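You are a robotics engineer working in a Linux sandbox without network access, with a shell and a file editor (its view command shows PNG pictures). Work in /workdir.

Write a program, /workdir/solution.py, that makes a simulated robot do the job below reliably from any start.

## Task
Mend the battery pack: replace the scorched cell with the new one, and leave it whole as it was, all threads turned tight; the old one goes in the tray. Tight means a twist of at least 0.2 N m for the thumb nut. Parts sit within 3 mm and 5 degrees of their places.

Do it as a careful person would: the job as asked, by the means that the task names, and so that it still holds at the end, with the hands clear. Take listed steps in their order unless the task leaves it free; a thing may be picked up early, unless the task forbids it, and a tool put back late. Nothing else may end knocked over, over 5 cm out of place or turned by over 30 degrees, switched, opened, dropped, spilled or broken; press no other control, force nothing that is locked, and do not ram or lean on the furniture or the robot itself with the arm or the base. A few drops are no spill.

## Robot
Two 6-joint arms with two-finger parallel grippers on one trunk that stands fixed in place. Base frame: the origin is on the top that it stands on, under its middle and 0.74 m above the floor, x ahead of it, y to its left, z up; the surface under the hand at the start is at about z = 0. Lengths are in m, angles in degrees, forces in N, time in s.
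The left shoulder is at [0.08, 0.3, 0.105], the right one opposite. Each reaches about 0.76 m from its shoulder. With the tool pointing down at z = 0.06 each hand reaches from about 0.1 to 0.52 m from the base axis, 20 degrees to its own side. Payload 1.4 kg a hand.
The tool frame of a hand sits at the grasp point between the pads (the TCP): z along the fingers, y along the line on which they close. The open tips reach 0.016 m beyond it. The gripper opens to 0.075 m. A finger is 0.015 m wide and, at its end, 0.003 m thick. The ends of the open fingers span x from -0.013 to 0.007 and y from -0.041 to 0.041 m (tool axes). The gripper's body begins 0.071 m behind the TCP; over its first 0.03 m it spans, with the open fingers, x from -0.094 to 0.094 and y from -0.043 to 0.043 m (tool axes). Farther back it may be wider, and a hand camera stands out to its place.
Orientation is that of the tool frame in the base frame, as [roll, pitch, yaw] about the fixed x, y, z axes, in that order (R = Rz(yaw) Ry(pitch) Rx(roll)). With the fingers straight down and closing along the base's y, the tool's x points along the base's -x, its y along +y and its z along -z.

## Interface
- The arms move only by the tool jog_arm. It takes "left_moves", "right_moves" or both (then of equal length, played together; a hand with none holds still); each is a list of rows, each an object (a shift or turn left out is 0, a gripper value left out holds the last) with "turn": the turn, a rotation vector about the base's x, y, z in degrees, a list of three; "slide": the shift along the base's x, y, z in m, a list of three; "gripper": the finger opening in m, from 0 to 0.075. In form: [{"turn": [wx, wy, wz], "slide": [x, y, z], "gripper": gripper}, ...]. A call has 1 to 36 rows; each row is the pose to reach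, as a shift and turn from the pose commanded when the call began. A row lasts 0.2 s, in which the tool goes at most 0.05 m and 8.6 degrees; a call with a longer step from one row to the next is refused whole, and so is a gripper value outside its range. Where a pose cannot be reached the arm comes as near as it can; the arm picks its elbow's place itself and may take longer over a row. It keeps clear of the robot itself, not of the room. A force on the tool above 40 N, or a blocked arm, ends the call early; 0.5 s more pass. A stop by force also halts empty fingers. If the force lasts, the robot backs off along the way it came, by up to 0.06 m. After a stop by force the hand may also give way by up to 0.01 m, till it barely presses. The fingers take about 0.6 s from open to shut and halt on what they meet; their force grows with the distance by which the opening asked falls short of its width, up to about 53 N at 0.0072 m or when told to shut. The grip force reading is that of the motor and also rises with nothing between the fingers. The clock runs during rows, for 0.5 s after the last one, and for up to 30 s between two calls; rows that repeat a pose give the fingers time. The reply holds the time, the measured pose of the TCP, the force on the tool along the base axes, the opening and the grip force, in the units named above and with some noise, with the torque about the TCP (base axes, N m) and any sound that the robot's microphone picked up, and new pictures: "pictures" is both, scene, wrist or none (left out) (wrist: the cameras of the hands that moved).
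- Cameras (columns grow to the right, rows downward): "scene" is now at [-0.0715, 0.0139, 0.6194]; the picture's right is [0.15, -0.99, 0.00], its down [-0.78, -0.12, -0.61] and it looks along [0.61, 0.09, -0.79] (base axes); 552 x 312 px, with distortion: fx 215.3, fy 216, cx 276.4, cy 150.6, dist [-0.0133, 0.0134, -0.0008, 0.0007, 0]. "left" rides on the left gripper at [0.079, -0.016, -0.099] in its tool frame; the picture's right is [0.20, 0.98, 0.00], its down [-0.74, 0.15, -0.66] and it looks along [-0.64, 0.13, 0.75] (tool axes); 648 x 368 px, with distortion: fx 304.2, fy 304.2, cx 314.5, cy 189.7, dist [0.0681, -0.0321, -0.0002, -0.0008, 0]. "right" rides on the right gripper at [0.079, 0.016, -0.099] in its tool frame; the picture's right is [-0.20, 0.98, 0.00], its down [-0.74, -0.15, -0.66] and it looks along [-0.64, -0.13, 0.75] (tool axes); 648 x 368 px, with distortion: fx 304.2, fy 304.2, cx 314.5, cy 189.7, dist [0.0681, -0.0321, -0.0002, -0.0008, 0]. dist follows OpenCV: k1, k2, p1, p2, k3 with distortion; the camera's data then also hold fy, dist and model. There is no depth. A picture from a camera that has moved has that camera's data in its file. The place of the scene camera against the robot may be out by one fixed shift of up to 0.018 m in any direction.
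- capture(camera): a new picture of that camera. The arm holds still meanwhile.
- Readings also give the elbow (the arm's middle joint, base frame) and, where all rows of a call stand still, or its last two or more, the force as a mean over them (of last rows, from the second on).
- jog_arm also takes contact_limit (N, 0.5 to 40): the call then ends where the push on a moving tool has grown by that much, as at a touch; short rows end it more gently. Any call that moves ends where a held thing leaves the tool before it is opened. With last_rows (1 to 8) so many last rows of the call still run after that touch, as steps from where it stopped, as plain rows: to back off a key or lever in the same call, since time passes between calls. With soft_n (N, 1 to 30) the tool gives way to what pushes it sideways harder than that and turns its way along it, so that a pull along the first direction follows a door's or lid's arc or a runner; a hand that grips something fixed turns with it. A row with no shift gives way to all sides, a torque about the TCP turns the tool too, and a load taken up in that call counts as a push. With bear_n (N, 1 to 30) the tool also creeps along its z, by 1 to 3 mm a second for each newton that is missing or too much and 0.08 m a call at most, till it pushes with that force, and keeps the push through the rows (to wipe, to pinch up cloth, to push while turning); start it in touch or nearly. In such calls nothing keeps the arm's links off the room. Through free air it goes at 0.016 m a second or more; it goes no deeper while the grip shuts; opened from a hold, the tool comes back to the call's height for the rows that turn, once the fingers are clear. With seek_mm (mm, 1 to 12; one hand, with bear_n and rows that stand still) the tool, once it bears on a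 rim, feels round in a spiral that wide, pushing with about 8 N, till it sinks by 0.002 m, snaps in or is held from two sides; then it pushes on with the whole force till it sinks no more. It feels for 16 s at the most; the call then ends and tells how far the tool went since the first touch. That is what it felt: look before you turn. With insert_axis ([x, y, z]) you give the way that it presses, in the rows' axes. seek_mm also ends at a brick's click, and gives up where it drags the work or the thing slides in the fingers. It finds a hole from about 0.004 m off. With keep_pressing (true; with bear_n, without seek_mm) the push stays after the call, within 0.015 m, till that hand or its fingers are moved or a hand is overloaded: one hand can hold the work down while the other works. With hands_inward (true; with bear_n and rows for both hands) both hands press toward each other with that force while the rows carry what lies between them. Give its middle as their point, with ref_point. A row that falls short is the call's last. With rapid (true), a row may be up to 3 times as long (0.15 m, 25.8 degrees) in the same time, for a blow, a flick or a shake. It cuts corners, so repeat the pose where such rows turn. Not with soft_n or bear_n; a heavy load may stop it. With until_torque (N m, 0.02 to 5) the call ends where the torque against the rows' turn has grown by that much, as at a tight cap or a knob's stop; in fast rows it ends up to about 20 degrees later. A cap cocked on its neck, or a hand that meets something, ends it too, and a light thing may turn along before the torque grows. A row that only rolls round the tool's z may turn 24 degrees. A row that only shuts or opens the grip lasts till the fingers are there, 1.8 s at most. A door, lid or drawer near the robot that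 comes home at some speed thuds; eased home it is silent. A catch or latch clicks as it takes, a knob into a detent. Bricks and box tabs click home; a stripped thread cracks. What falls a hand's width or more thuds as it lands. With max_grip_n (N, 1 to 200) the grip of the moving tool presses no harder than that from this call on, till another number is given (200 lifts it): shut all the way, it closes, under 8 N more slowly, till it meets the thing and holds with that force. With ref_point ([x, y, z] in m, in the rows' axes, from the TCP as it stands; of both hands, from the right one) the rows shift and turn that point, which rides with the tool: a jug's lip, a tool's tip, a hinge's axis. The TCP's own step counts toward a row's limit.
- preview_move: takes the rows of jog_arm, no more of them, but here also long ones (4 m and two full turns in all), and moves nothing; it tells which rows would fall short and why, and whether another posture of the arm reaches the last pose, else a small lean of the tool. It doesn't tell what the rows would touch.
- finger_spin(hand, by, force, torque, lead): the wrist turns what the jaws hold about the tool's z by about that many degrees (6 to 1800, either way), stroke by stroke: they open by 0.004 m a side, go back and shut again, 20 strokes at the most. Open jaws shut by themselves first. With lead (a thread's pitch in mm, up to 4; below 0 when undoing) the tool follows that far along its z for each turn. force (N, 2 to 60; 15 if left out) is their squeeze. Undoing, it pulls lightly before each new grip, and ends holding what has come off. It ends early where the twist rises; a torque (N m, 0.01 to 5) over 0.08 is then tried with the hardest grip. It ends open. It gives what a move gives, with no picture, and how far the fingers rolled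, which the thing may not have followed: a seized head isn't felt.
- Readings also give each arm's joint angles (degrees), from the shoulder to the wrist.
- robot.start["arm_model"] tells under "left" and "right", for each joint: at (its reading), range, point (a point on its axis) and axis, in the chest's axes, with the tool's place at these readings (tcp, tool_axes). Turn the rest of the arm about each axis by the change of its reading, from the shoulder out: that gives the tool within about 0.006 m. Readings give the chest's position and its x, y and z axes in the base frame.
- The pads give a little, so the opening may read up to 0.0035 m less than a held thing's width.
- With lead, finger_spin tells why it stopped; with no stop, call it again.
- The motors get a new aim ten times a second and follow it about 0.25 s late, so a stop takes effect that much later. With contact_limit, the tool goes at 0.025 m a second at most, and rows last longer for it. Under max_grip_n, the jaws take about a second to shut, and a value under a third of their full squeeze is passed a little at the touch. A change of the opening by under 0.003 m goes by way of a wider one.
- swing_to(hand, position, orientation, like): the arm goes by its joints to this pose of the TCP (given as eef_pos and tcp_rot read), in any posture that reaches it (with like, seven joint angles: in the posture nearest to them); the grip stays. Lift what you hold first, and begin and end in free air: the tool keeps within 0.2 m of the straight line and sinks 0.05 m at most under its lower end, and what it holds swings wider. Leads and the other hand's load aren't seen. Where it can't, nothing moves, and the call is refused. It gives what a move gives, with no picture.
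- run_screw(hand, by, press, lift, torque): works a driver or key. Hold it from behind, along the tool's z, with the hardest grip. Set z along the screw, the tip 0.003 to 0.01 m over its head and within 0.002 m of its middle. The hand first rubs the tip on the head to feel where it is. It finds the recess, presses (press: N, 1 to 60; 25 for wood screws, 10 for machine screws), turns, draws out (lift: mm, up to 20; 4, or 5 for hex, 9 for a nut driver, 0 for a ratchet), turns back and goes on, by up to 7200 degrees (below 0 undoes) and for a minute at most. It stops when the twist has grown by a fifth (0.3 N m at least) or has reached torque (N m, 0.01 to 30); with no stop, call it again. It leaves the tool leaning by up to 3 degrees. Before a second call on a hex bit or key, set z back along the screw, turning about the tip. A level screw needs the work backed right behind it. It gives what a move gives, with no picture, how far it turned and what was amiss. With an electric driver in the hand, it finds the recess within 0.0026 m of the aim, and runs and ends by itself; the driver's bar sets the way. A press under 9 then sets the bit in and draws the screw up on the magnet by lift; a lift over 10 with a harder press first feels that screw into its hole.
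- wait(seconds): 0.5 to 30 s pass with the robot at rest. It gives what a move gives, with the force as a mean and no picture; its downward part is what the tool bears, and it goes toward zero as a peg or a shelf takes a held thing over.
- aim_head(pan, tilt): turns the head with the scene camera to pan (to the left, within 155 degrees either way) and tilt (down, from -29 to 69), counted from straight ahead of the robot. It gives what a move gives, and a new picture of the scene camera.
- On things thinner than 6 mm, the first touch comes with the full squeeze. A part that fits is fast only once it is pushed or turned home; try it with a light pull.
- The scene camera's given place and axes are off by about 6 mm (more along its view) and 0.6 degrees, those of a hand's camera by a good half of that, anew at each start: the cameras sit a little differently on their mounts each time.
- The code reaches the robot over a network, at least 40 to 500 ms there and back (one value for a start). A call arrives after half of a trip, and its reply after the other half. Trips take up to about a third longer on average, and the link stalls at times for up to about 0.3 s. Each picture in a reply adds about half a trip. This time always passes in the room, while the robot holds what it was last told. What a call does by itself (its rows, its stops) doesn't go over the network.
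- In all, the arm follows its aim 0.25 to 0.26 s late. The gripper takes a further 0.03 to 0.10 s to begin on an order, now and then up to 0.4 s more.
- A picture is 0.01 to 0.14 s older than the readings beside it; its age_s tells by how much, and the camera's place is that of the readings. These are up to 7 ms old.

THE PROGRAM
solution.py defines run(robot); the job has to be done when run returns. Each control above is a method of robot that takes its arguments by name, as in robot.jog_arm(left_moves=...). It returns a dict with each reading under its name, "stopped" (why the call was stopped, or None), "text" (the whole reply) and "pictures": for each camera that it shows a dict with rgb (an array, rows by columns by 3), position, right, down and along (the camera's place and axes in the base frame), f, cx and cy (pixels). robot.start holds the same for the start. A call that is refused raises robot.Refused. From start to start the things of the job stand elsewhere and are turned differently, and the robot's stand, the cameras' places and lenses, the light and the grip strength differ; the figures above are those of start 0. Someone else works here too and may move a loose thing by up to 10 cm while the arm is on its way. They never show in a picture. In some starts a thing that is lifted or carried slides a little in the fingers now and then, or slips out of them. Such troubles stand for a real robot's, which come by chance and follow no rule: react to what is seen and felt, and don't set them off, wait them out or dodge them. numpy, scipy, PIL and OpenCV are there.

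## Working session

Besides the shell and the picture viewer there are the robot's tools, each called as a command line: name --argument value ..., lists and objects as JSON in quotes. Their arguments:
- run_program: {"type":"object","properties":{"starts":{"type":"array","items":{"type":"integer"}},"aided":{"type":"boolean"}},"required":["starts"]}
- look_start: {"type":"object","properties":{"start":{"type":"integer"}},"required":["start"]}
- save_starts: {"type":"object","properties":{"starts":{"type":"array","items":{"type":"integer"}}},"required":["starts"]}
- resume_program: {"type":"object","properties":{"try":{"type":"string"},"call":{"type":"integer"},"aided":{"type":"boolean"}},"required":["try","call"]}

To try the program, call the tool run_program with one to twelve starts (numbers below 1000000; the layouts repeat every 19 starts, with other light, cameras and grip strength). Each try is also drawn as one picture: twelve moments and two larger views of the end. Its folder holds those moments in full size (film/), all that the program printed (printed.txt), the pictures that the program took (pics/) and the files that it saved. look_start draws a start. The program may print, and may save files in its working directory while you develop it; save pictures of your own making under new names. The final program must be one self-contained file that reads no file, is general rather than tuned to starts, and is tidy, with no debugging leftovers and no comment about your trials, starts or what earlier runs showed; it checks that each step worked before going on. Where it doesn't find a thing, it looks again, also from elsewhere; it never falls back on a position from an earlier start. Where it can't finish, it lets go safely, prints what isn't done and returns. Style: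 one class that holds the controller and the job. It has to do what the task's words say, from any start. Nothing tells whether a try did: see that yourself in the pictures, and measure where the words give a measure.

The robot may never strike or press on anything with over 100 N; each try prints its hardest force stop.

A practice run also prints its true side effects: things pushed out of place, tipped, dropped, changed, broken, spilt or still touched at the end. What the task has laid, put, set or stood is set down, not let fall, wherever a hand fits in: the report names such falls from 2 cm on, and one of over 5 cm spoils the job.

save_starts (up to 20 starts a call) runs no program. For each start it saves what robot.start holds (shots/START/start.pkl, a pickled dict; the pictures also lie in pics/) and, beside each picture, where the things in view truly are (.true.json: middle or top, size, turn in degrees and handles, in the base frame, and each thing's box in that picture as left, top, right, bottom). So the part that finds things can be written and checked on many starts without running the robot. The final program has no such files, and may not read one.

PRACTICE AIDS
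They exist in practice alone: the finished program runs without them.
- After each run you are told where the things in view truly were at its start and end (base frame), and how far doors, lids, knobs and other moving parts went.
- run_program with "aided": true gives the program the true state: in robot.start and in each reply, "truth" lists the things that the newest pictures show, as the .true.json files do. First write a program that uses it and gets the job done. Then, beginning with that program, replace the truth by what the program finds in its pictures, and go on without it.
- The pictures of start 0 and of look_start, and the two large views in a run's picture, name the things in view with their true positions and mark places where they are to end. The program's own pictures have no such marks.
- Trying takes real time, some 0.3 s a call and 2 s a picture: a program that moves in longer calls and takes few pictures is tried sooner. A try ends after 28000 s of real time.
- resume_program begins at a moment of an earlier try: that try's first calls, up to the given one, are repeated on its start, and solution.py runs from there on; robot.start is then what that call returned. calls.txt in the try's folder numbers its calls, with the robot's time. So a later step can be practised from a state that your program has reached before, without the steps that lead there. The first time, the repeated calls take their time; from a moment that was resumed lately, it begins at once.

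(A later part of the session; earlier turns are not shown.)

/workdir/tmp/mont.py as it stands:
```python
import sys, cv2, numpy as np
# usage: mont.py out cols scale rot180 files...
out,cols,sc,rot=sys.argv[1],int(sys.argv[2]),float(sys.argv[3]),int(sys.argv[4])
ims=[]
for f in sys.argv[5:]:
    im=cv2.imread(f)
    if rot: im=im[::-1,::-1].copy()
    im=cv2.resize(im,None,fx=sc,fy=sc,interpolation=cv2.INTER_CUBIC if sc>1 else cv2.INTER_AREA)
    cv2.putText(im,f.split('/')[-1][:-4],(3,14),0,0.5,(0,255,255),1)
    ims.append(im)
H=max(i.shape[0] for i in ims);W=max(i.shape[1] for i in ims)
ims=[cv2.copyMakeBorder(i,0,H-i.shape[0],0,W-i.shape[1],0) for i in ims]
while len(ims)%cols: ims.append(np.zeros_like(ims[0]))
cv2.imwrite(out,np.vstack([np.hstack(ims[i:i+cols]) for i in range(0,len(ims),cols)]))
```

run_program --starts '[16]' --aided true

```text
start 16: the program ran to its end; ended at 118 s after 61 calls; force stops 0; side effects: none; picture: runs/004_start16/film.png
truly, at the start (base frame, m): pack base middle [0.293, -0.233, 0.047], turned -94.0 degrees; cell middle [0.297, -0.176, 0.038], turned -94.0 degrees; cell middle [0.295, -0.199, 0.038], turned -94.0 degrees; cell middle [0.294, -0.222, 0.038], turned -94.0 degrees; cell middle [0.427, -0.178, 0.033], turned 152.0 degrees; cell middle [0.291, -0.268, 0.038], turned -94.0 degrees; cell middle [0.289, -0.291, 0.038], turned -94.0 degrees; cell spacer middle [0.293, -0.233, 0.067], turned -94.0 degrees; contact board middle [0.293, -0.233, 0.081], turned -94.0 degrees; thumb nut middle [0.299, -0.151, 0.083], turned -94.0 degrees; thumb nut middle [0.288, -0.315, 0.083], turned -94.0 degrees; scorched cell middle [0.292, -0.245, 0.038], turned -94.0 degrees; pack scrap top [0.339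, 0.057, 0.004], turned -45.0 degrees; tray middle [0.339, 0.057, 0.018], turned -45.0 degrees; cell holder middle [0.205, 0.007, 0.012], turned -45.0 degrees; leaflet middle [0.703, -0.17, 0.133], turned -53.0 degrees
truly, at the end (base frame, m): pack base middle [0.293, -0.234, 0.047], turned -94.0 degrees; cell middle [0.297, -0.176, 0.038], turned -94.0 degrees; cell middle [0.295, -0.199, 0.038], turned -94.0 degrees; cell middle [0.294, -0.222, 0.038], turned -94.0 degrees; cell middle [0.427, -0.178, 0.033], turned 152.0 degrees; cell middle [0.291, -0.268, 0.038], turned -94.0 degrees; cell middle [0.289, -0.291, 0.038], turned -94.0 degrees; cell spacer middle [0.293, -0.234, 0.067], turned -94.0 degrees; contact board middle [0.293, -0.234, 0.081], turned -94.0 degrees; thumb nut middle [0.298, -0.152, 0.083], turned -94.0 degrees; thumb nut middle [0.288, -0.315, 0.083], turned -93.0 degrees; scorched cell middle [0.292, -0.245, 0.038], turned -94.0 degrees; pack scrap top [0.339, 0.057, 0.004], turned -45.0 degrees; tray middle [0.339, 0.057, 0.018], turned -45.0 degrees; cell holder middle [0.205, 0.007, 0.012], turned -45.0 degrees; leaflet middle [0.703, -0.17, 0.133], turned -53.0 degrees
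47, 0.64] [0.0, 0.02, 0.04]
38 go [ 0.293 -0.229  0.14 ] err [ 0.1  1.3 -0.8] [ 0.   0.1 -0.1] F [2.4, 1.15, 1.04] [0.03, 0.04, -0.01]
39 go [ 0.293 -0.231  0.14 ] err [ 0.6  1.9 -0.6] [ 0.   0.1 -0.2] F [1.27, 0.93, 0.86] [-0.01, 0.03, 0.01]
40 go [ 0.293 -0.233  0.14 ] err [ 0.9  1.7 -0.5] [ 0.   0.1 -0.2] F [1.57, 1.33, 0.37] [-0.02, -0.03, -0.06]
41 go [ 0.293 -0.233  0.141] err [ 0.8  1.6 -1.4] [-0.1  0.2 -0.2] F [0.29, 0.73, -0.53] [-0.01, 0.02, -0.09]
42 go [ 0.293 -0.233  0.142] err [ 0.3  1.6 -2.2] [-0.1  0.3 -0.2] F [0.08, 0.89, -0.98] [0.0, -0.06, -0.02]
43 go [ 0.293 -0.233  0.143] err [ 0.5  0.8 -3.4] [-0.1  0.3 -0.2] F [-0.56, 0.74, -0.85] [0.02, -0.06, -0.05]
44 go [ 0.293 -0.233  0.144] err [-0.6  0.8 -3.9] [-0.1  0.5 -0.2] F [0.38, 0.47, -1.18] [0.02, -0.02, -0.06]
45 go [ 0.293 -0.233  0.146] err [-1.   0.7 -4. ] [-0.2  0.6 -0.2] F [-1.27, 0.33, -2.15] [0.04, -0.02, -0.02]
46 go [ 0.293 -0.233  0.148] err [-0.8  0.5 -4.4] [-0.2  0.6 -0.2] F [-0.64, 0.33, -2.1] [0.02, 0.0, -0.03]
47 go [ 0.293 -0.233  0.147] err [-0.7  0.5 -3.4] [-0.2  0.5 -0.2] F [0.02, 0.37, -1.18] [0.02, -0.01, 0.0]
48 go [ 0.293 -0.233  0.146] err [-0.6  0.5 -2.3] [-0.2  0.5 -0.2] F [0.25, 0.99, -0.86] [0.01, -0.02, -0.04]
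49 go [ 0.293 -0.233  0.145] err [-0.5  0.8 -1.4] [-0.1  0.5 -0.2] F [0.22, -0.04, -0.76] [0.02, 0.02, -0.02]
50 go [ 0.293 -0.233  0.144] err [-0.4  0.8 -0.4] [-0.1  0.4 -0.2] F [1.59, 0.29, 0.66] [0.01, 0.06, -0.02]
51 go [ 0.293 -0.233  0.142] err [0.5 1.  1.3] [-0.1  0.2 -0.2] F [1.59, 0.78, 1.37] [0.02, 0.0, -0.03]
52 go [ 0.293 -0.233  0.14 ] err [0.5 1.  1.9] [-0.1  0.2 -0.2] F [2.23, 0.86, 1.9] [0.0, 0.04, -0.01]
53 go [ 0.293 -0.233  0.14 ] err [0.4 0.7 1.8] [-0.1  0.3 -0.2] F [1.14, 0.67, 0.93] [-0.02, -0.01, -0.05]
54 go [ 0.293 -0.233  0.14 ] err [0.3 0.9 1.7] [-0.1  0.3 -0.2] F [0.63, 0.36, 0.68] [0.01, 0.02, -0.04]
55 go [ 0.293 -0.233  0.14 ] err [0.  0.9 0.8] [-0.1  0.2 -0.2] F [2.62, 0.86, 1.6] [0.0, 0.01, 0.01]
56 go [ 0.293 -0.233  0.14 ] err [-0.1  0.6  0.7] [-0.1  0.3 -0.2] F [0.6, 0.62, 0.46] [-0.01, 0.02, -0.02]
57 go [ 0.3  -0.12  0.14] err [-1.  -0.6 -1.1] [ 0.5 -0.2  0.1] F [-3.0, -1.7, -2.4] [0.03, 0.0, 0.03]
58 go [0.3  0.14 0.16] err [ 3.   1.4 -1.6] [0.6 0.3 0.6] F [3.3, -1.4, 2.2] [0.08, 0.0, 0.08]
59 go [ 0.3  -0.12  0.14] err [ 0.9  0.2 -1. ] [-0.1  0.3 -0.6] F [2.8, 2.6, 1.9] [0.04, 0.05, -0.02]
   !! None ['taken']
61 go [ 0.3  -0.12  0.14] err [ 0.3  1.1 -0.4] [-0.1  0.2  0.7] F [4.5, 3.7, 2.2] [-0.04, 0.03, 0.03]
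```

```bash
cd /workdir; d=$(ls -d runs/* | tail -1); echo $d; ls -la $d; ls $d/pics | grep png | tr '\n' ' '; head -30 $d/printed.txt
```

```text
runs/004_start16
total 18460
drwxr-xr-x 4 agent agent     4096 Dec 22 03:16 .
drwxr-xr-x 5 agent agent     4096 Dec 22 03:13 ..
-rw-r--r-- 1 agent agent     1091 Jan  1  1970 calls.txt
drwxr-xr-x 2 agent agent     4096 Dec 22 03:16 film
-rw-r--r-- 1 agent agent  1227738 Jan  1  1970 film.png
-rw-r--r-- 1 agent agent 17633856 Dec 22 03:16 log.pkl
drwxr-xr-x 2 agent agent     4096 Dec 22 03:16 pics
-rw-r--r-- 1 agent agent     6424 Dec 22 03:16 printed.txt
-rw-r--r-- 1 agent agent     4574 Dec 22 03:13 solution.py
000_left.png 000_right.png 000_scene.png 002_right.png 003_right.png 004_right.png 006_right.png 007_right.png 008_right.png 010_right.png 013_right.png 014_right.png 016_right.png 017_right.png 018_right.png 067_right.png 069_right.png 070_right.png 071_right.png 074_left.png 075_right.png 075_scene.png 076_left.png 077_right.png 077_scene.png 1 go [ 0.36  -0.28   0.135] err [ 0.3 -0.6 -1.4] [0.4 0.8 0.3] F [3.6, 0.0, 1.8] [0.04, 0.02, 0.03]
2 go [ 0.293 -0.233  0.15 ] err [ 2.6  0.1 -0.1] [0.4 0.3 0.5] F [2.7, 1.0, 1.1] [0.04, -0.03, 0.04]
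3 go [ 0.2631 -0.2309  0.15  ] err [ 2.4 -0.1  1.2] [0.4 0.3 0.2] F [2.0, 0.2, 1.5] [0.04, 0.03, 0.02]
4 go [ 0.293 -0.233  0.12 ] err [-0.6  2.2  3.8] [ 0.6 -0.4 -0.1] F [-0.7, 0.6, 1.6] [0.03, 0.05, -0.03]
5 go [ 0.2986 -0.1532  0.12  ] err [-1.9 -0.7  0.1] [0.8 0.  0.2] F [-3.3, -2.7, -1.3] [0.06, 0.01, 0.04]
6 go [ 0.2874 -0.3128  0.12  ] err [ 0.6  0.9 -0.3] [ 0.2  0.5 -0.2] F [1.9, 0.3, -0.4] [0.07, 0.02, -0.04]
7 go [ 0.293 -0.233  0.14 ] err [-0.2  0.  -0.7] [ 0.3  0.2 -0.7] F [-3.6, -2.2, -2.7] [0.04, -0.05, -0.03]
8 go [ 0.2951 -0.2031  0.14  ] err [ 1.2  0.3 -0.5] [ 0.2 -0.  -0.5] F [1.7, -0.9, 0.7] [0.0, 0.04, -0.03]
9 go [ 0.293 -0.233  0.14 ] err [ 1.   0.8 -0.8] [-0.1  0.1  0.7] F [1.6, 0.8, -0.4] [0.04, 0.0, 0.03]
10 go [ 0.2909 -0.2629  0.14  ] err [1.2 0.5 0.1] [-0.2 -0.2  0.5] F [1.6, -0.6, 0.9] [0.02, -0.01, 0.05]
11 go [ 0.2232 -0.2281  0.14  ] err [ 3.1  1.  -0.5] [ 0.2 -0.1 -0.7] F [1.9, 0.4, 1.6] [0.03, 0.04, -0.03]
12 go [ 0.2232 -0.2281  0.06  ] err [2.4 2.4 3. ] [ 0.4 -0.6 -0.3] F [1.1, -0.1, 2.2] [0.02, 0.04, -0.02]
13 go [ 0.2274 -0.1683  0.06  ] err [-2.8 -1.3 -2.8] [0.1 0.5 0.1] F [-2.1, -2.5, -0.9] [0.03, 0.08, 0.02]
14 go [ 0.219 -0.288  0.06 ] err [ 2.4  2.7 -0.6] [-0.1 -0.4 -0.2] F [1.8, 1.6, 0.5] [0.0, -0.05, -0.03]
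15 go [ 0.2232 -0.2281  0.14  ] err [-3.   0.5 -2.3] [ 0.1 -0.   0.1] F [-2.4, -2.3, -2.3] [0.07, -0.02, 0.05]
16 go [ 0.293 -0.233  0.14 ] err [-3.7  2.6  0.3] [ 0.1 -0.  -0.2] F [-3.7, 0.0, -0.7] [0.04, 0.01, -0.03]
17 go [ 0.294 -0.233  0.14 ] err [-4.2  1.5 -0.7] [ 0.   0.1 -0.3] F [-3.57, -0.43, -2.32] [0.02, 0.0, -0.05]
18 go [ 0.295 -0.233  0.14 ] err [-4.7  1.  -1.2] [ 0.   0.2 -0.2] F [-3.39, -0.51, -1.98] [0.0, 0.03, -0.05]
19 go [ 0.296 -0.233  0.14 ] err [-3.6  1.3 -0.8] [ 0.   0.1 -0.2] F [-3.57, -0.15, -1.84] [0.01, 0.0, -0.03]
20 go [ 0.297 -0.233  0.14 ] err [-3.2  1.7 -0.4] [ 0.  -0.  -0.2] F [-2.76, -0.18, -1.74] [0.01, -0.03, -0.02]
21 go [ 0.299 -0.233  0.14 ] err [-3.1  1.4 -0.5] [ 0.  -0.  -0.2] F [-3.87, 0.28, -2.37] [0.02, -0.01, -0.02]
22 go [ 0.301 -0.233  0.14 ] err [-2.5  1.5 -0.1] [ 0.1 -0.2 -0.2] F [-3.36, 0.03, -1.96] [0.06, 0.01, -0.04]
23 go [ 0.3   -0.233  0.14 ] err [-1.5  1.5 -0.1] [ 0.1 -0.1 -0.2] F [-2.4, 0.36, -1.13] [-0.02, -0.01, -0.03]
24 go [ 0.299 -0.233  0.14 ] err [-0.4  1.1  0. ] [ 0.1 -0.2 -0.2] F [-0.06, 0.69, -0.01] [0.03, -0.01, -0.02]
25 go [ 0.298 -0.233  0.14 ] err [0.6 1.1 0. ] [ 0.1 -0.2 -0.2] F [-0.4, 0.35, -0.03] [0.04, -0.01, -0.04]
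26 go [ 0.297 -0.233  0.14 ] err [1.5 1.2 0.1] [ 0.1 -0.2 -0.2] F [1.83, 0.66, 1.18] [-0.01, 0.02, -0.04]
27 go [ 0.295 -0.233  0.14 ] err [2.5 1.  0.2] [-0.  -0.1 -0.2] F [3.22, 1.17, 1.35] [0.02, 0.01, -0.02]
28 go [ 0.293 -0.233  0.14 ] err [ 1.6  0.9 -0.2] [ 0.   0.1 -0.1] F [3.1, 0.5, 1.27] [-0.01, 0.02, 0.01]
29 go [ 0.293 -0.232  0.14 ] err [ 1.5  0.2 -0.3] [ 0.   0.1 -0. ] F [1.55, -0.24, 0.3] [0.03, 0.0, 0.03]
30 go [ 0.293 -0.231  0.14 ] err [ 1.5 -0.8 -0.3] [ 0.   0.1 -0. ] F [1.78, -0.07, 0.58] [0.0, -0.05, 0.01]
```

```bash
cd /workdir; P=runs/004_start16/pics; python3 tmp/mont.py tmp/m.png 3 1 1 $P/00[234678]_right.png $P/01[0467]_right.png $P/069_right.png $P/071_right.png; python3 tmp/mont.py tmp/m2.png 2 1.3 1 $P/074_left.png $P/076_left.png;  python3 tmp/mont.py tmp/m3.png 2 1.5 0 $P/075_scene.png $P/077_scene.png
```

```text
(no output)
```

View /workdir/tmp/m.png

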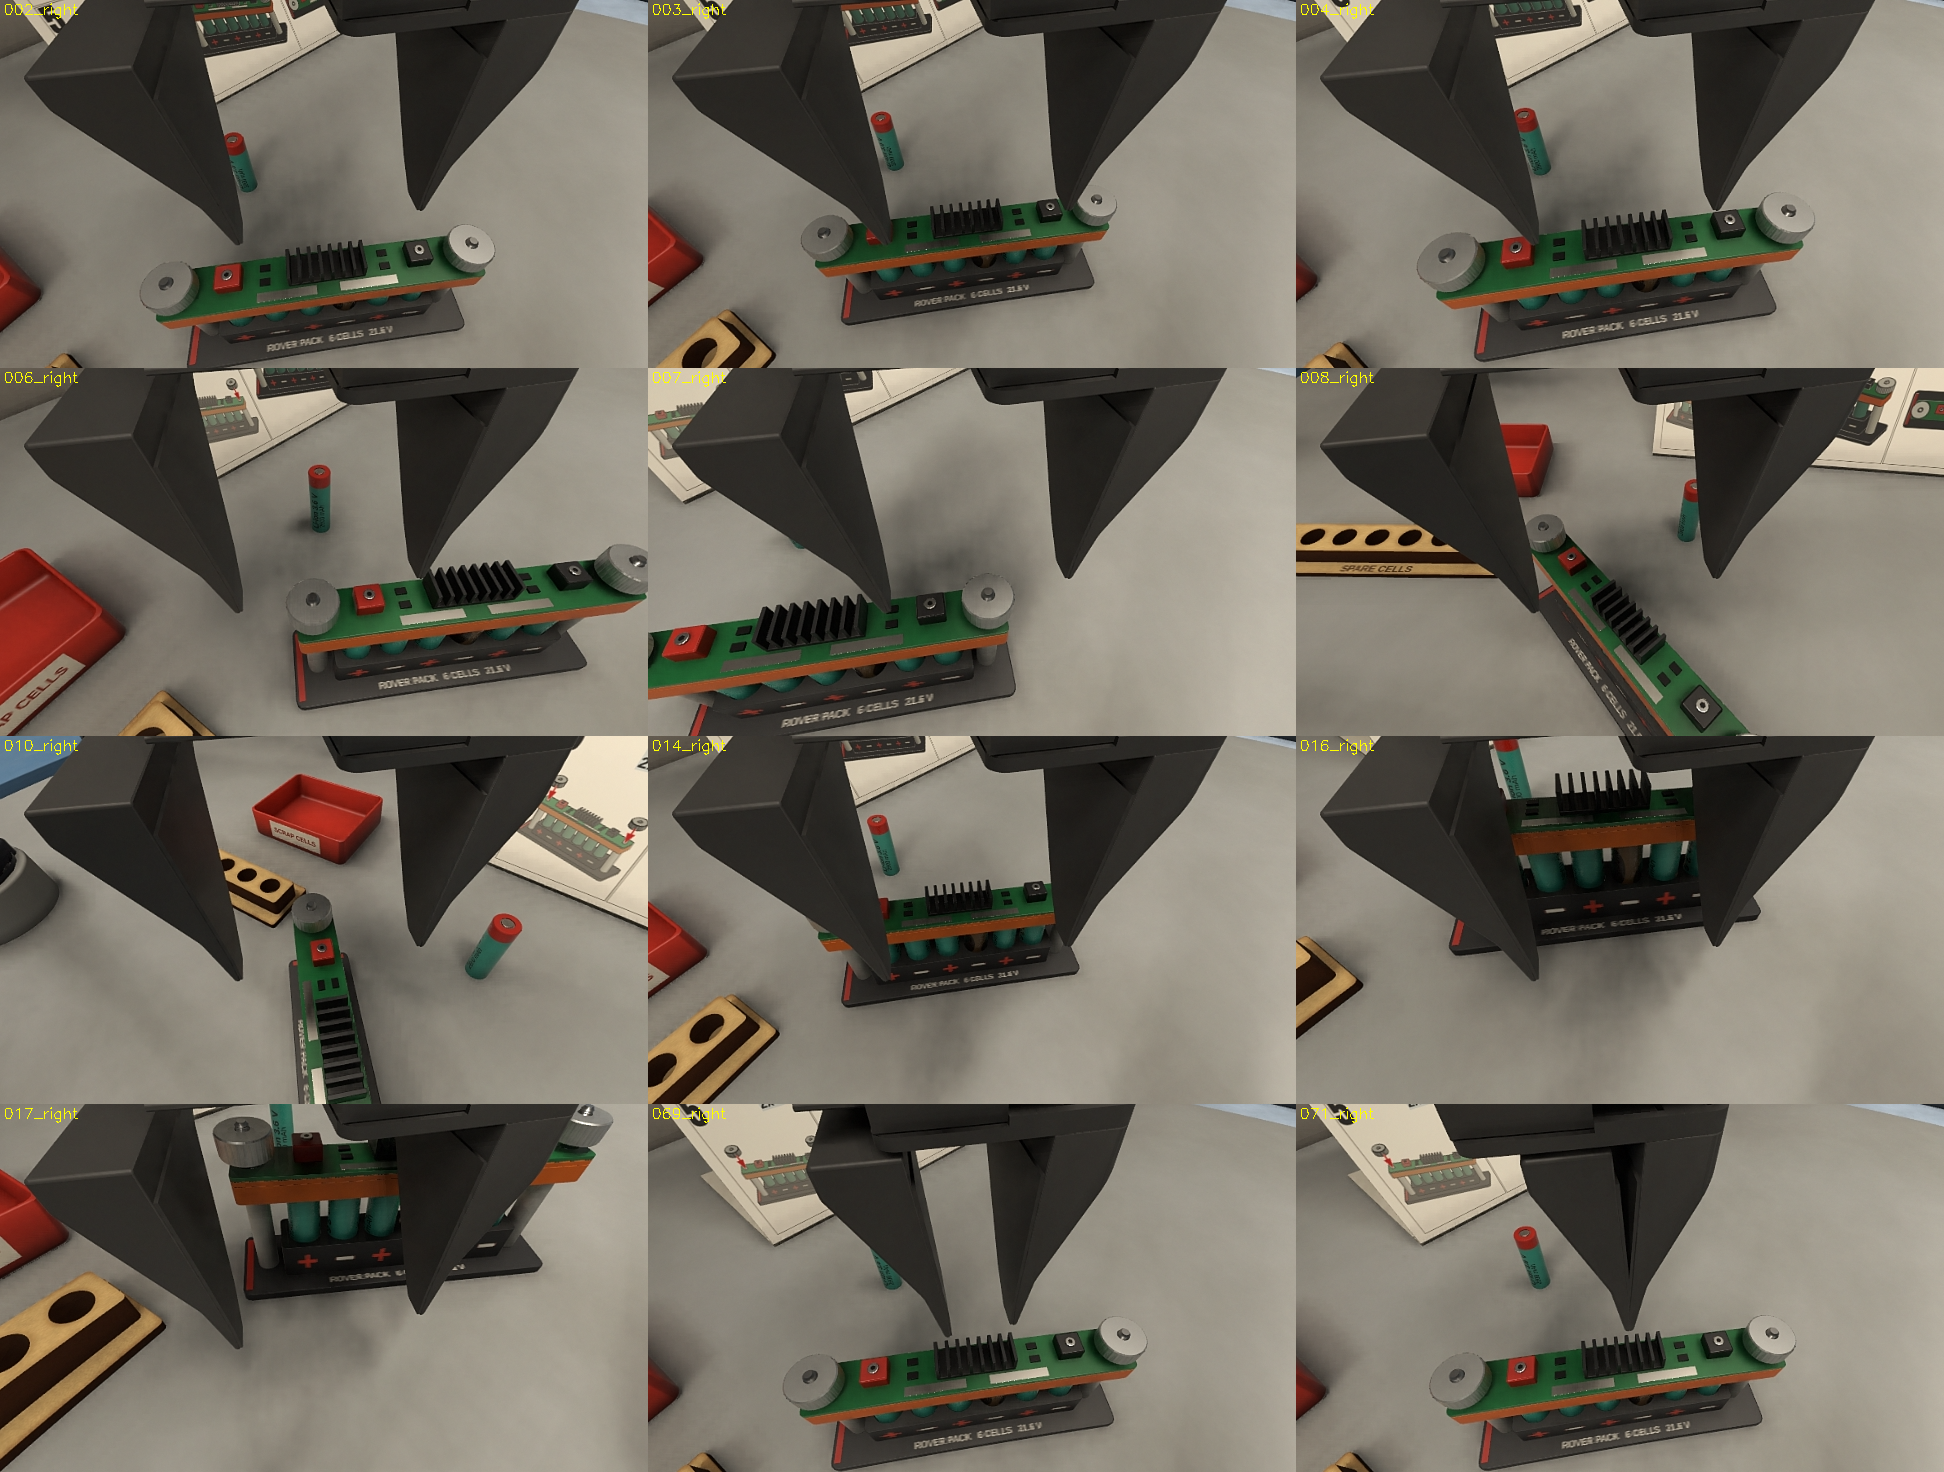

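View /workdir/tmp/m2.png

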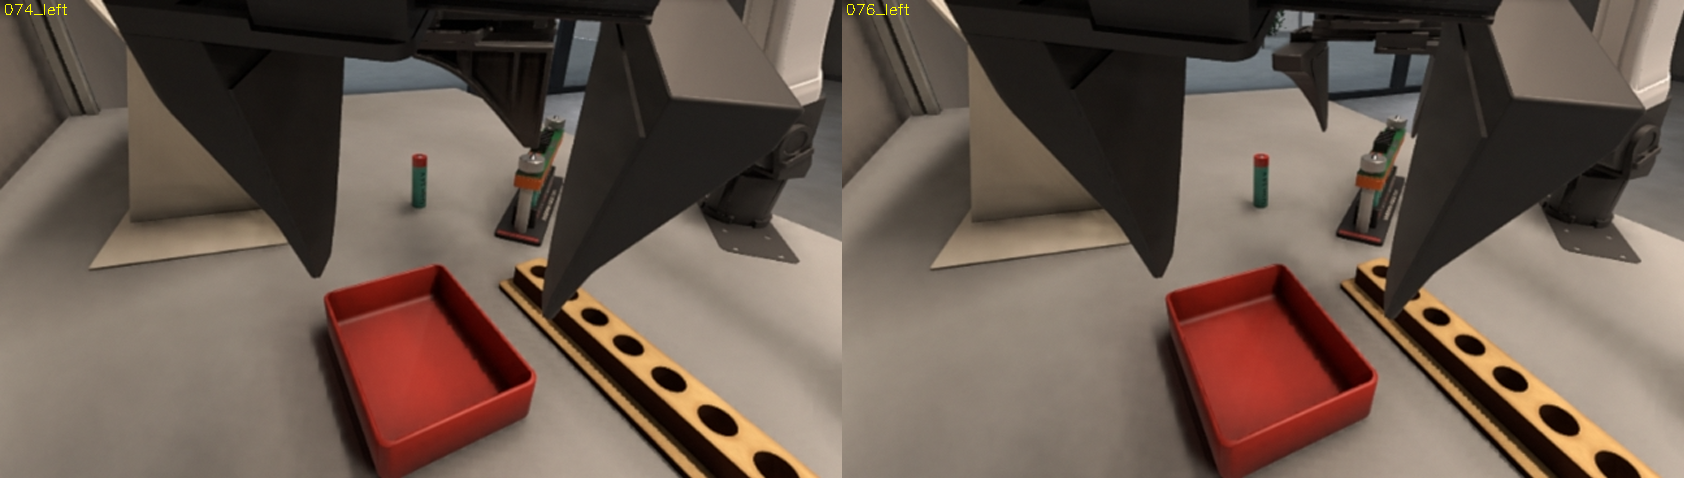

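```bash
cd /workdir; python3 - <<'E'
import cv2,numpy as np
P='runs/004_start16/pics/'
a=[cv2.imread(P+f) for f in('075_scene.png','077_scene.png')]
g=lambda im:(255*(im/255.)**0.55).astype(np.uint8)
r1=np.hstack([cv2.resize(g(i[0:170,130:400]),None,fx=3,fy=3,interpolation=cv2.INTER_CUBIC) for i in a])
b=[cv2.imread(P+f)[::-1,::-1] for f in('074_left.png','076_left.png')]
r2=np.hstack([cv2.resize(g(i[0:130,270:540]),None,fx=3,fy=3,interpolation=cv2.INTER_CUBIC) for i in b])
cv2.imwrite('tmp/m.png',np.vstack([r1,r2]))
E
```

```text
(no output)
```

View /workdir/tmp/m.png

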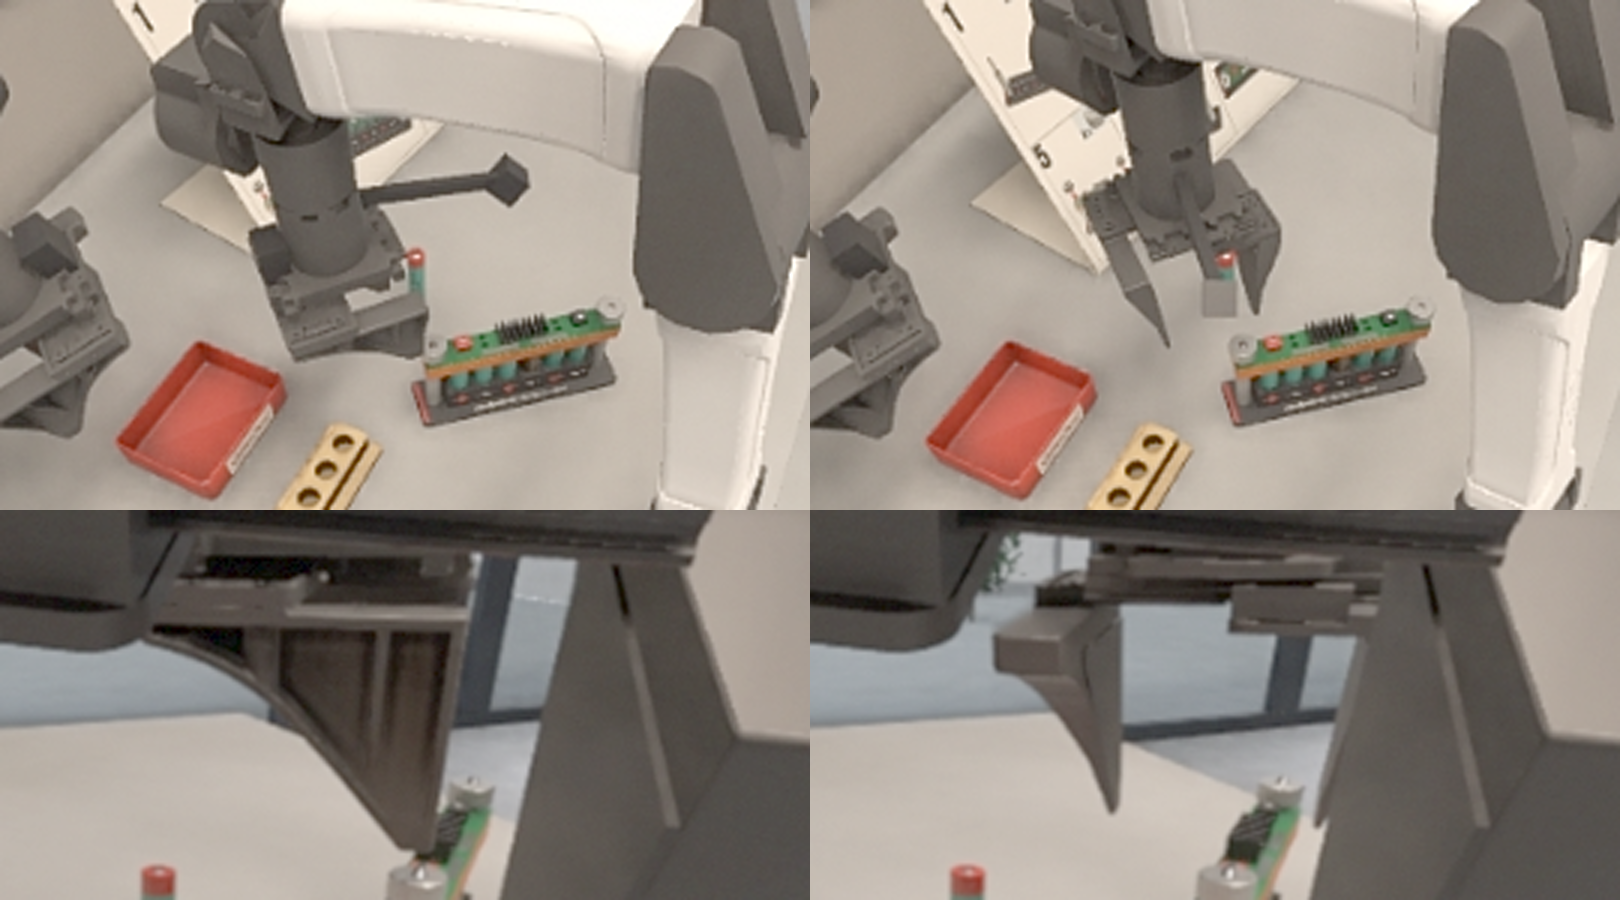

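```bash
cd /workdir; python3 - <<'E'
import cv2,numpy as np
P='runs/004_start16/pics/'
g=lambda im:(255*(im/255.)**0.7).astype(np.uint8)
a=cv2.imread(P+'006_right.png')[::-1,::-1][165:350,275:648]
b=cv2.imread(P+'017_right.png')[::-1,::-1][0:205,200:573]
cv2.imwrite('tmp/m.png',cv2.resize(g(np.vstack([a,b])),None,fx=3.4,fy=3.4,interpolation=cv2.INTER_CUBIC))
import pickle
L=pickle.load(open('runs/004_start16/log.pkl','rb'))
print([(i,list(l[2].get('pictures',{}))) for i,l in enumerate(L) if l[2].get('pictures')])
print(L[5][2]['truth'][:3])
for i in (2,5,8,12,58):
    r=L[i][2]; h='right' if i!=58 else 'left'
    from scipy.spatial.transform import Rotation as Rot
    R=Rot.from_euler('xyz',r[h+'_tcp_rot'],degrees=True).as_matrix(); p=r['pictures'][h]
    print((R.T@(p['position']-r[h+'_eef_pos'])).round(4),(R.T@np.c_[p['right'],p['down'],p['along']]).round(4).T.tolist())
for s in range(0,19,3):
    r=pickle.load(open(f'shots/{s}/start.pkl','rb'));h='right'
    R=Rot.from_euler('xyz',r[h+'_tcp_rot'],degrees=True).as_matrix(); p=r['pictures'][h]
    print(s,(R.T@(p['position']-r[h+'_eef_pos'])).round(4),(R.T@p['along']).round(3),p['f'],p['fy'],p['cx'],p['cy'],p['dist'])
E
```

```text
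[(0, ['scene', 'right', 'left']), (2, ['right']), (3, ['right']), (4, ['right']), (5, ['right']), (6, ['right']), (7, ['right']), (8, ['right']), (10, ['right']), (11, ['right']), (12, ['right']), (13, ['right']), (14, ['right']), (53, ['right']), (54, ['right']), (55, ['right']), (56, ['right']), (58, ['left']), (59, ['scene', 'right']), (60, ['left']), (61, ['scene', 'right'])]
[{'name': 'pack base', 'centre': [0.293, -0.233, 0.047], 'size': [0.196, 0.052, 0.094], 'yaw': -94.0, 'tilt': 0, 'foot_top_z': [0.0, 0.094]}, {'name': 'cell', 'centre': [0.297, -0.176, 0.038], 'size': [0.018, 0.018, 0.065], 'yaw': -94.0, 'tilt': 0, 'foot_top_z': [0.006, 0.071]}, {'name': 'cell', 'centre': [0.295, -0.199, 0.038], 'size': [0.018, 0.018, 0.065], 'yaw': -94.0, 'tilt': 180, 'foot_top_z': [0.006, 0.071]}]
[ 0.0793  0.0169 -0.0994] [[-0.2037, 0.979, 0.0012], [-0.7384, -0.1528, -0.6569], [-0.643, -0.1347, 0.754]]
[ 0.0792  0.0166 -0.0991] [[-0.2039, 0.979, 0.0015], [-0.738, -0.1527, -0.6573], [-0.6433, -0.1351, 0.7537]]
[ 0.0787  0.0165 -0.099 ] [[-0.2051, 0.9787, -0.0001], [-0.7383, -0.1548, -0.6564], [-0.6425, -0.1347, 0.7543]]
[ 0.0794  0.0168 -0.0993] [[-0.2035, 0.9791, 0.0014], [-0.7383, -0.1525, -0.6569], [-0.643, -0.1347, 0.754]]
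[ 0.0782 -0.0165 -0.0989] [[0.2013, 0.9795, 0.0013], [-0.7384, 0.1527, -0.6568], [-0.6435, 0.1312, 0.754]]
0 [ 0.0791  0.0162 -0.0992] [-0.642 -0.133  0.755] 304.2 304.2 314.5 189.7 [ 0.0681 -0.0321 -0.0002 -0.0008  0.    ]
3 [ 0.0789  0.0167 -0.0992] [-0.643 -0.134  0.754] 304.2 304.2 314.5 189.7 [ 0.0681 -0.0321 -0.0002 -0.0008  0.    ]
6 [ 0.079   0.0159 -0.0993] [-0.643 -0.133  0.755] 304.2 304.2 314.5 189.7 [ 0.0681 -0.0321 -0.0002 -0.0008  0.    ]
9 [ 0.0786  0.0166 -0.0991] [-0.643 -0.135  0.754] 304.2 304.2 314.5 189.7 [ 0.0681 -0.0321 -0.0002 -0.0008  0.    ]
12 [ 0.0785  0.0162 -0.0995] [-0.643 -0.133  0.755] 304.2 304.2 314.5 189.7 [ 0.0681 -0.0321 -0.0002 -0.0008  0.    ]
15 [ 0.079   0.0158 -0.0992] [-0.643 -0.13   0.755] 304.2 304.2 314.5 189.7 [ 0.0681 -0.0321 -0.0002 -0.0008  0.    ]
18 [ 0.0787  0.0161 -0.0993] [-0.642 -0.133  0.755] 304.2 304.2 314.5 189.7 [ 0.0681 -0.0321 -0.0002 -0.0008  0.    ]
```

View /workdir/tmp/m.png

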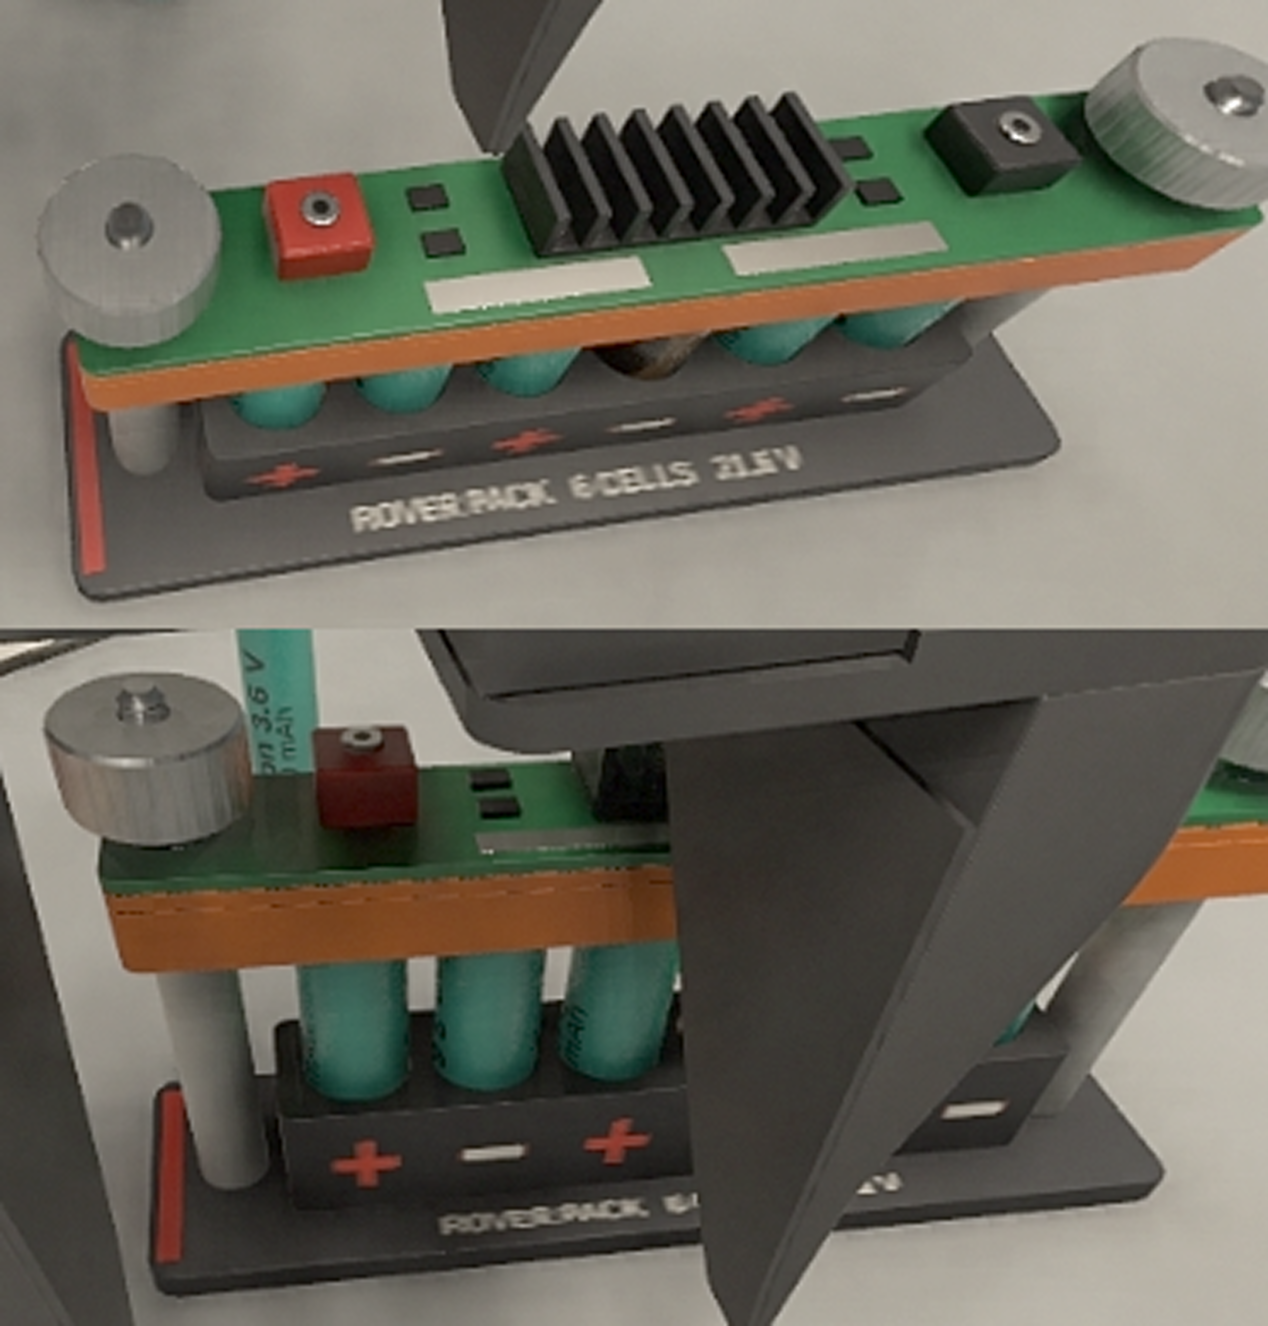

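```bash
cd /workdir; python3 - <<'E'
import cv2,numpy as np,pickle
L=pickle.load(open('runs/004_start16/log.pkl','rb'))
g=lambda im:(255*(im/255.)**0.55).astype(np.uint8)
ims=[]
for i in (2,54):
    im=L[i][2]['pictures']['right']['rgb'][:,:,::-1]
    im=cv2.resize(g(im)[100:368],None,fx=2.5,fy=2.5,interpolation=cv2.INTER_CUBIC)
    for x in range(0,648,50):
        cv2.line(im,(int(x*2.5),0),(int(x*2.5),12),(0,255,255));cv2.putText(im,str(x),(int(x*2.5)+2,22),0,0.4,(0,255,255))
    for y in range(100,368,50):
        cv2.line(im,(0,int((y-100)*2.5)),(12,int((y-100)*2.5)),(0,255,255));cv2.putText(im,str(y),(14,int((y-100)*2.5)+4),0,0.4,(0,255,255))
    ims.append(im); print(L[i][2]['right_finger_gap'])
cv2.imwrite('tmp/m.png',np.vstack(ims))
print([L[i][2]['right_finger_gap'] for i in (53,54,55,56)])
E
```

```text
0.0748
0.0249
[0.0502, 0.0249, 0.0181, 0.0002]
```

View /workdir/tmp/m.png

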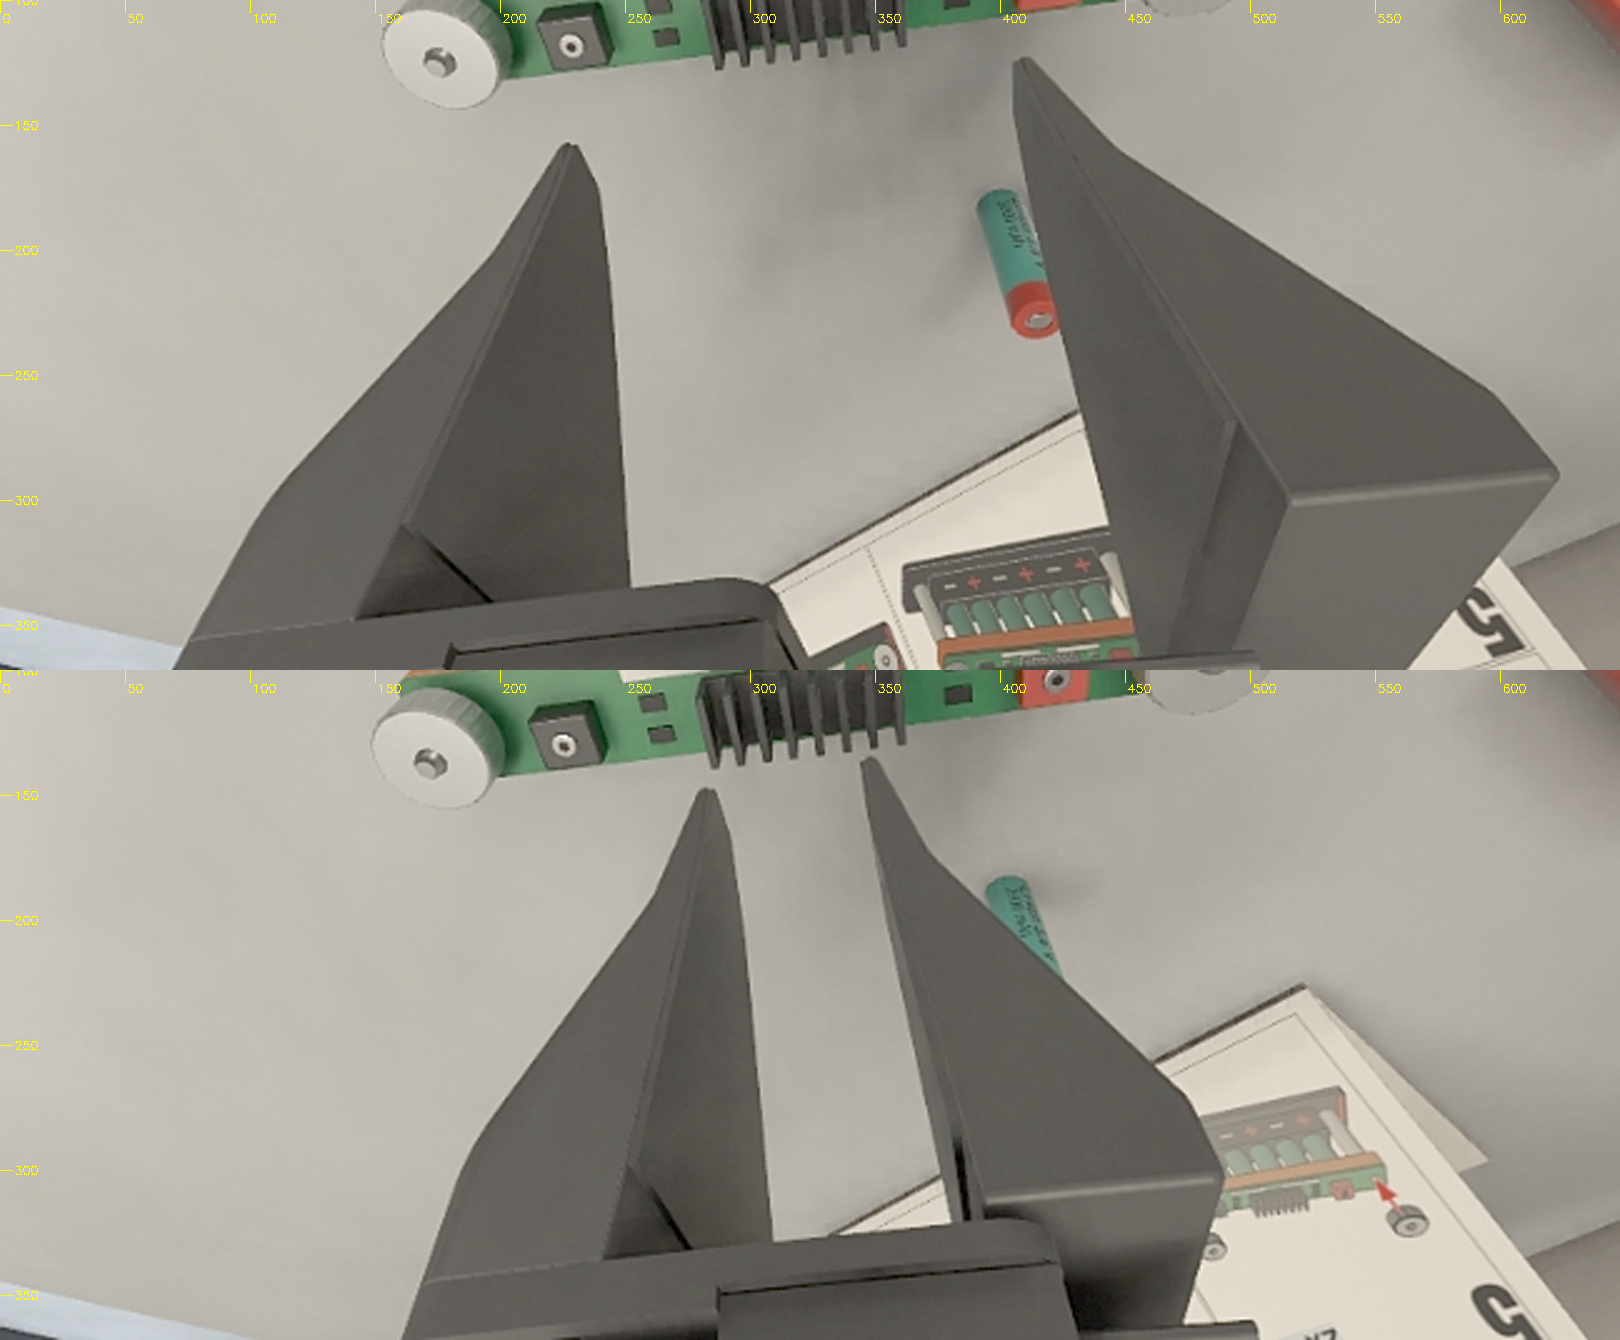

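```bash
cd /workdir; mkdir -p src; cat > tmp/tri.py <<'E'
import numpy as np,cv2
K=np.array([[304.2,0,314.5],[0,304.2,189.7],[0,0,1]]);D=np.array([0.0681,-0.0321,-0.0002,-0.0008,0])
C=np.array([0.0789,0.0163,-0.0992]);R=np.array([[-0.2035,0.979,0.001],[-0.7383,-0.1527,-0.6569],[-0.643,-0.134,0.754]]).T
def ray(u): 
    n=cv2.undistortPoints(np.array([[u]],float),K,D)[0,0]; return R@np.r_[n,1]
def tri(a,b,s):
    o1=C-[0,s*0.0374,0];o2=C-[0,s*0.01245,0];d1=ray(a);d2=ray(b)
    t=np.linalg.lstsq(np.c_[d1,-d2],o2-o1,rcond=None)[0]
    return ((o1+t[0]*d1+o2+t[1]*d2)/2*1000).round(1),round(np.linalg.norm(o1+t[0]*d1-o2-t[1]*d2)*1000,1)
for n,a,b,s in [('Atip',(228,157),(283,147),-1),('Ain',(239,174),(292,165),-1),('Ao1',(198,203),(262,190),-1),('Ao2',(108,297),(190,287),-1),('Ao3',(100,312),(184,300),-1),('Ao4',(77,355),(170,344),-1),('Apad',(163,309),(252,298),-1),('Ainb',(252,335),(309,328),-1),('car',(295,331),(413,320),-1),('car2',(312,340),(424,328),-1),
 ('Btip',(409,123),(347,135),1),('Bo1',(448,160),(372,172),1),('Bo2',(598,259),(476,271),1),('Bo3',(623,290),(489,302),1),('Bc',(517,300),(394,312),1),('Bpad',(492,268),(381,283),1)]:
    print(n,*tri(a,b,s))
E
python3 tmp/tri.py
```

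```text
Atip [11.   0.8 11.4] 0.2
Ain [ 1.5  2.3 10.8] 0.1
Ao1 [ 11.   -4.8 -16.1] 1.0
Ao2 [ 10.4 -21.1 -51.8] 0.2
Ao3 [  9.6 -22.  -55.5] 0.3
Ao4 [  9.7 -21.4 -66.9] 0.2
Apad [  9.7  -2.3 -57.2] 0.0
Ainb [-46.3   0.4 -40.3] 0.4
car [ 14.3  36.  -69. ] 0.1
car2 [  8.5  38.5 -68.4] 0.5
Btip [11.8  3.6 10.9] 0.3
Bo1 [ 11.5  10.1 -15.6] 0.1
Bo2 [ 10.9  28.1 -57.2] 0.1
Bo3 [ 11.4  27.6 -65.1] 0.0
Bc [ 11.9   7.8 -65.6] 0.3
Bpad [ 12.1   6.2 -58.1] 0.8
```

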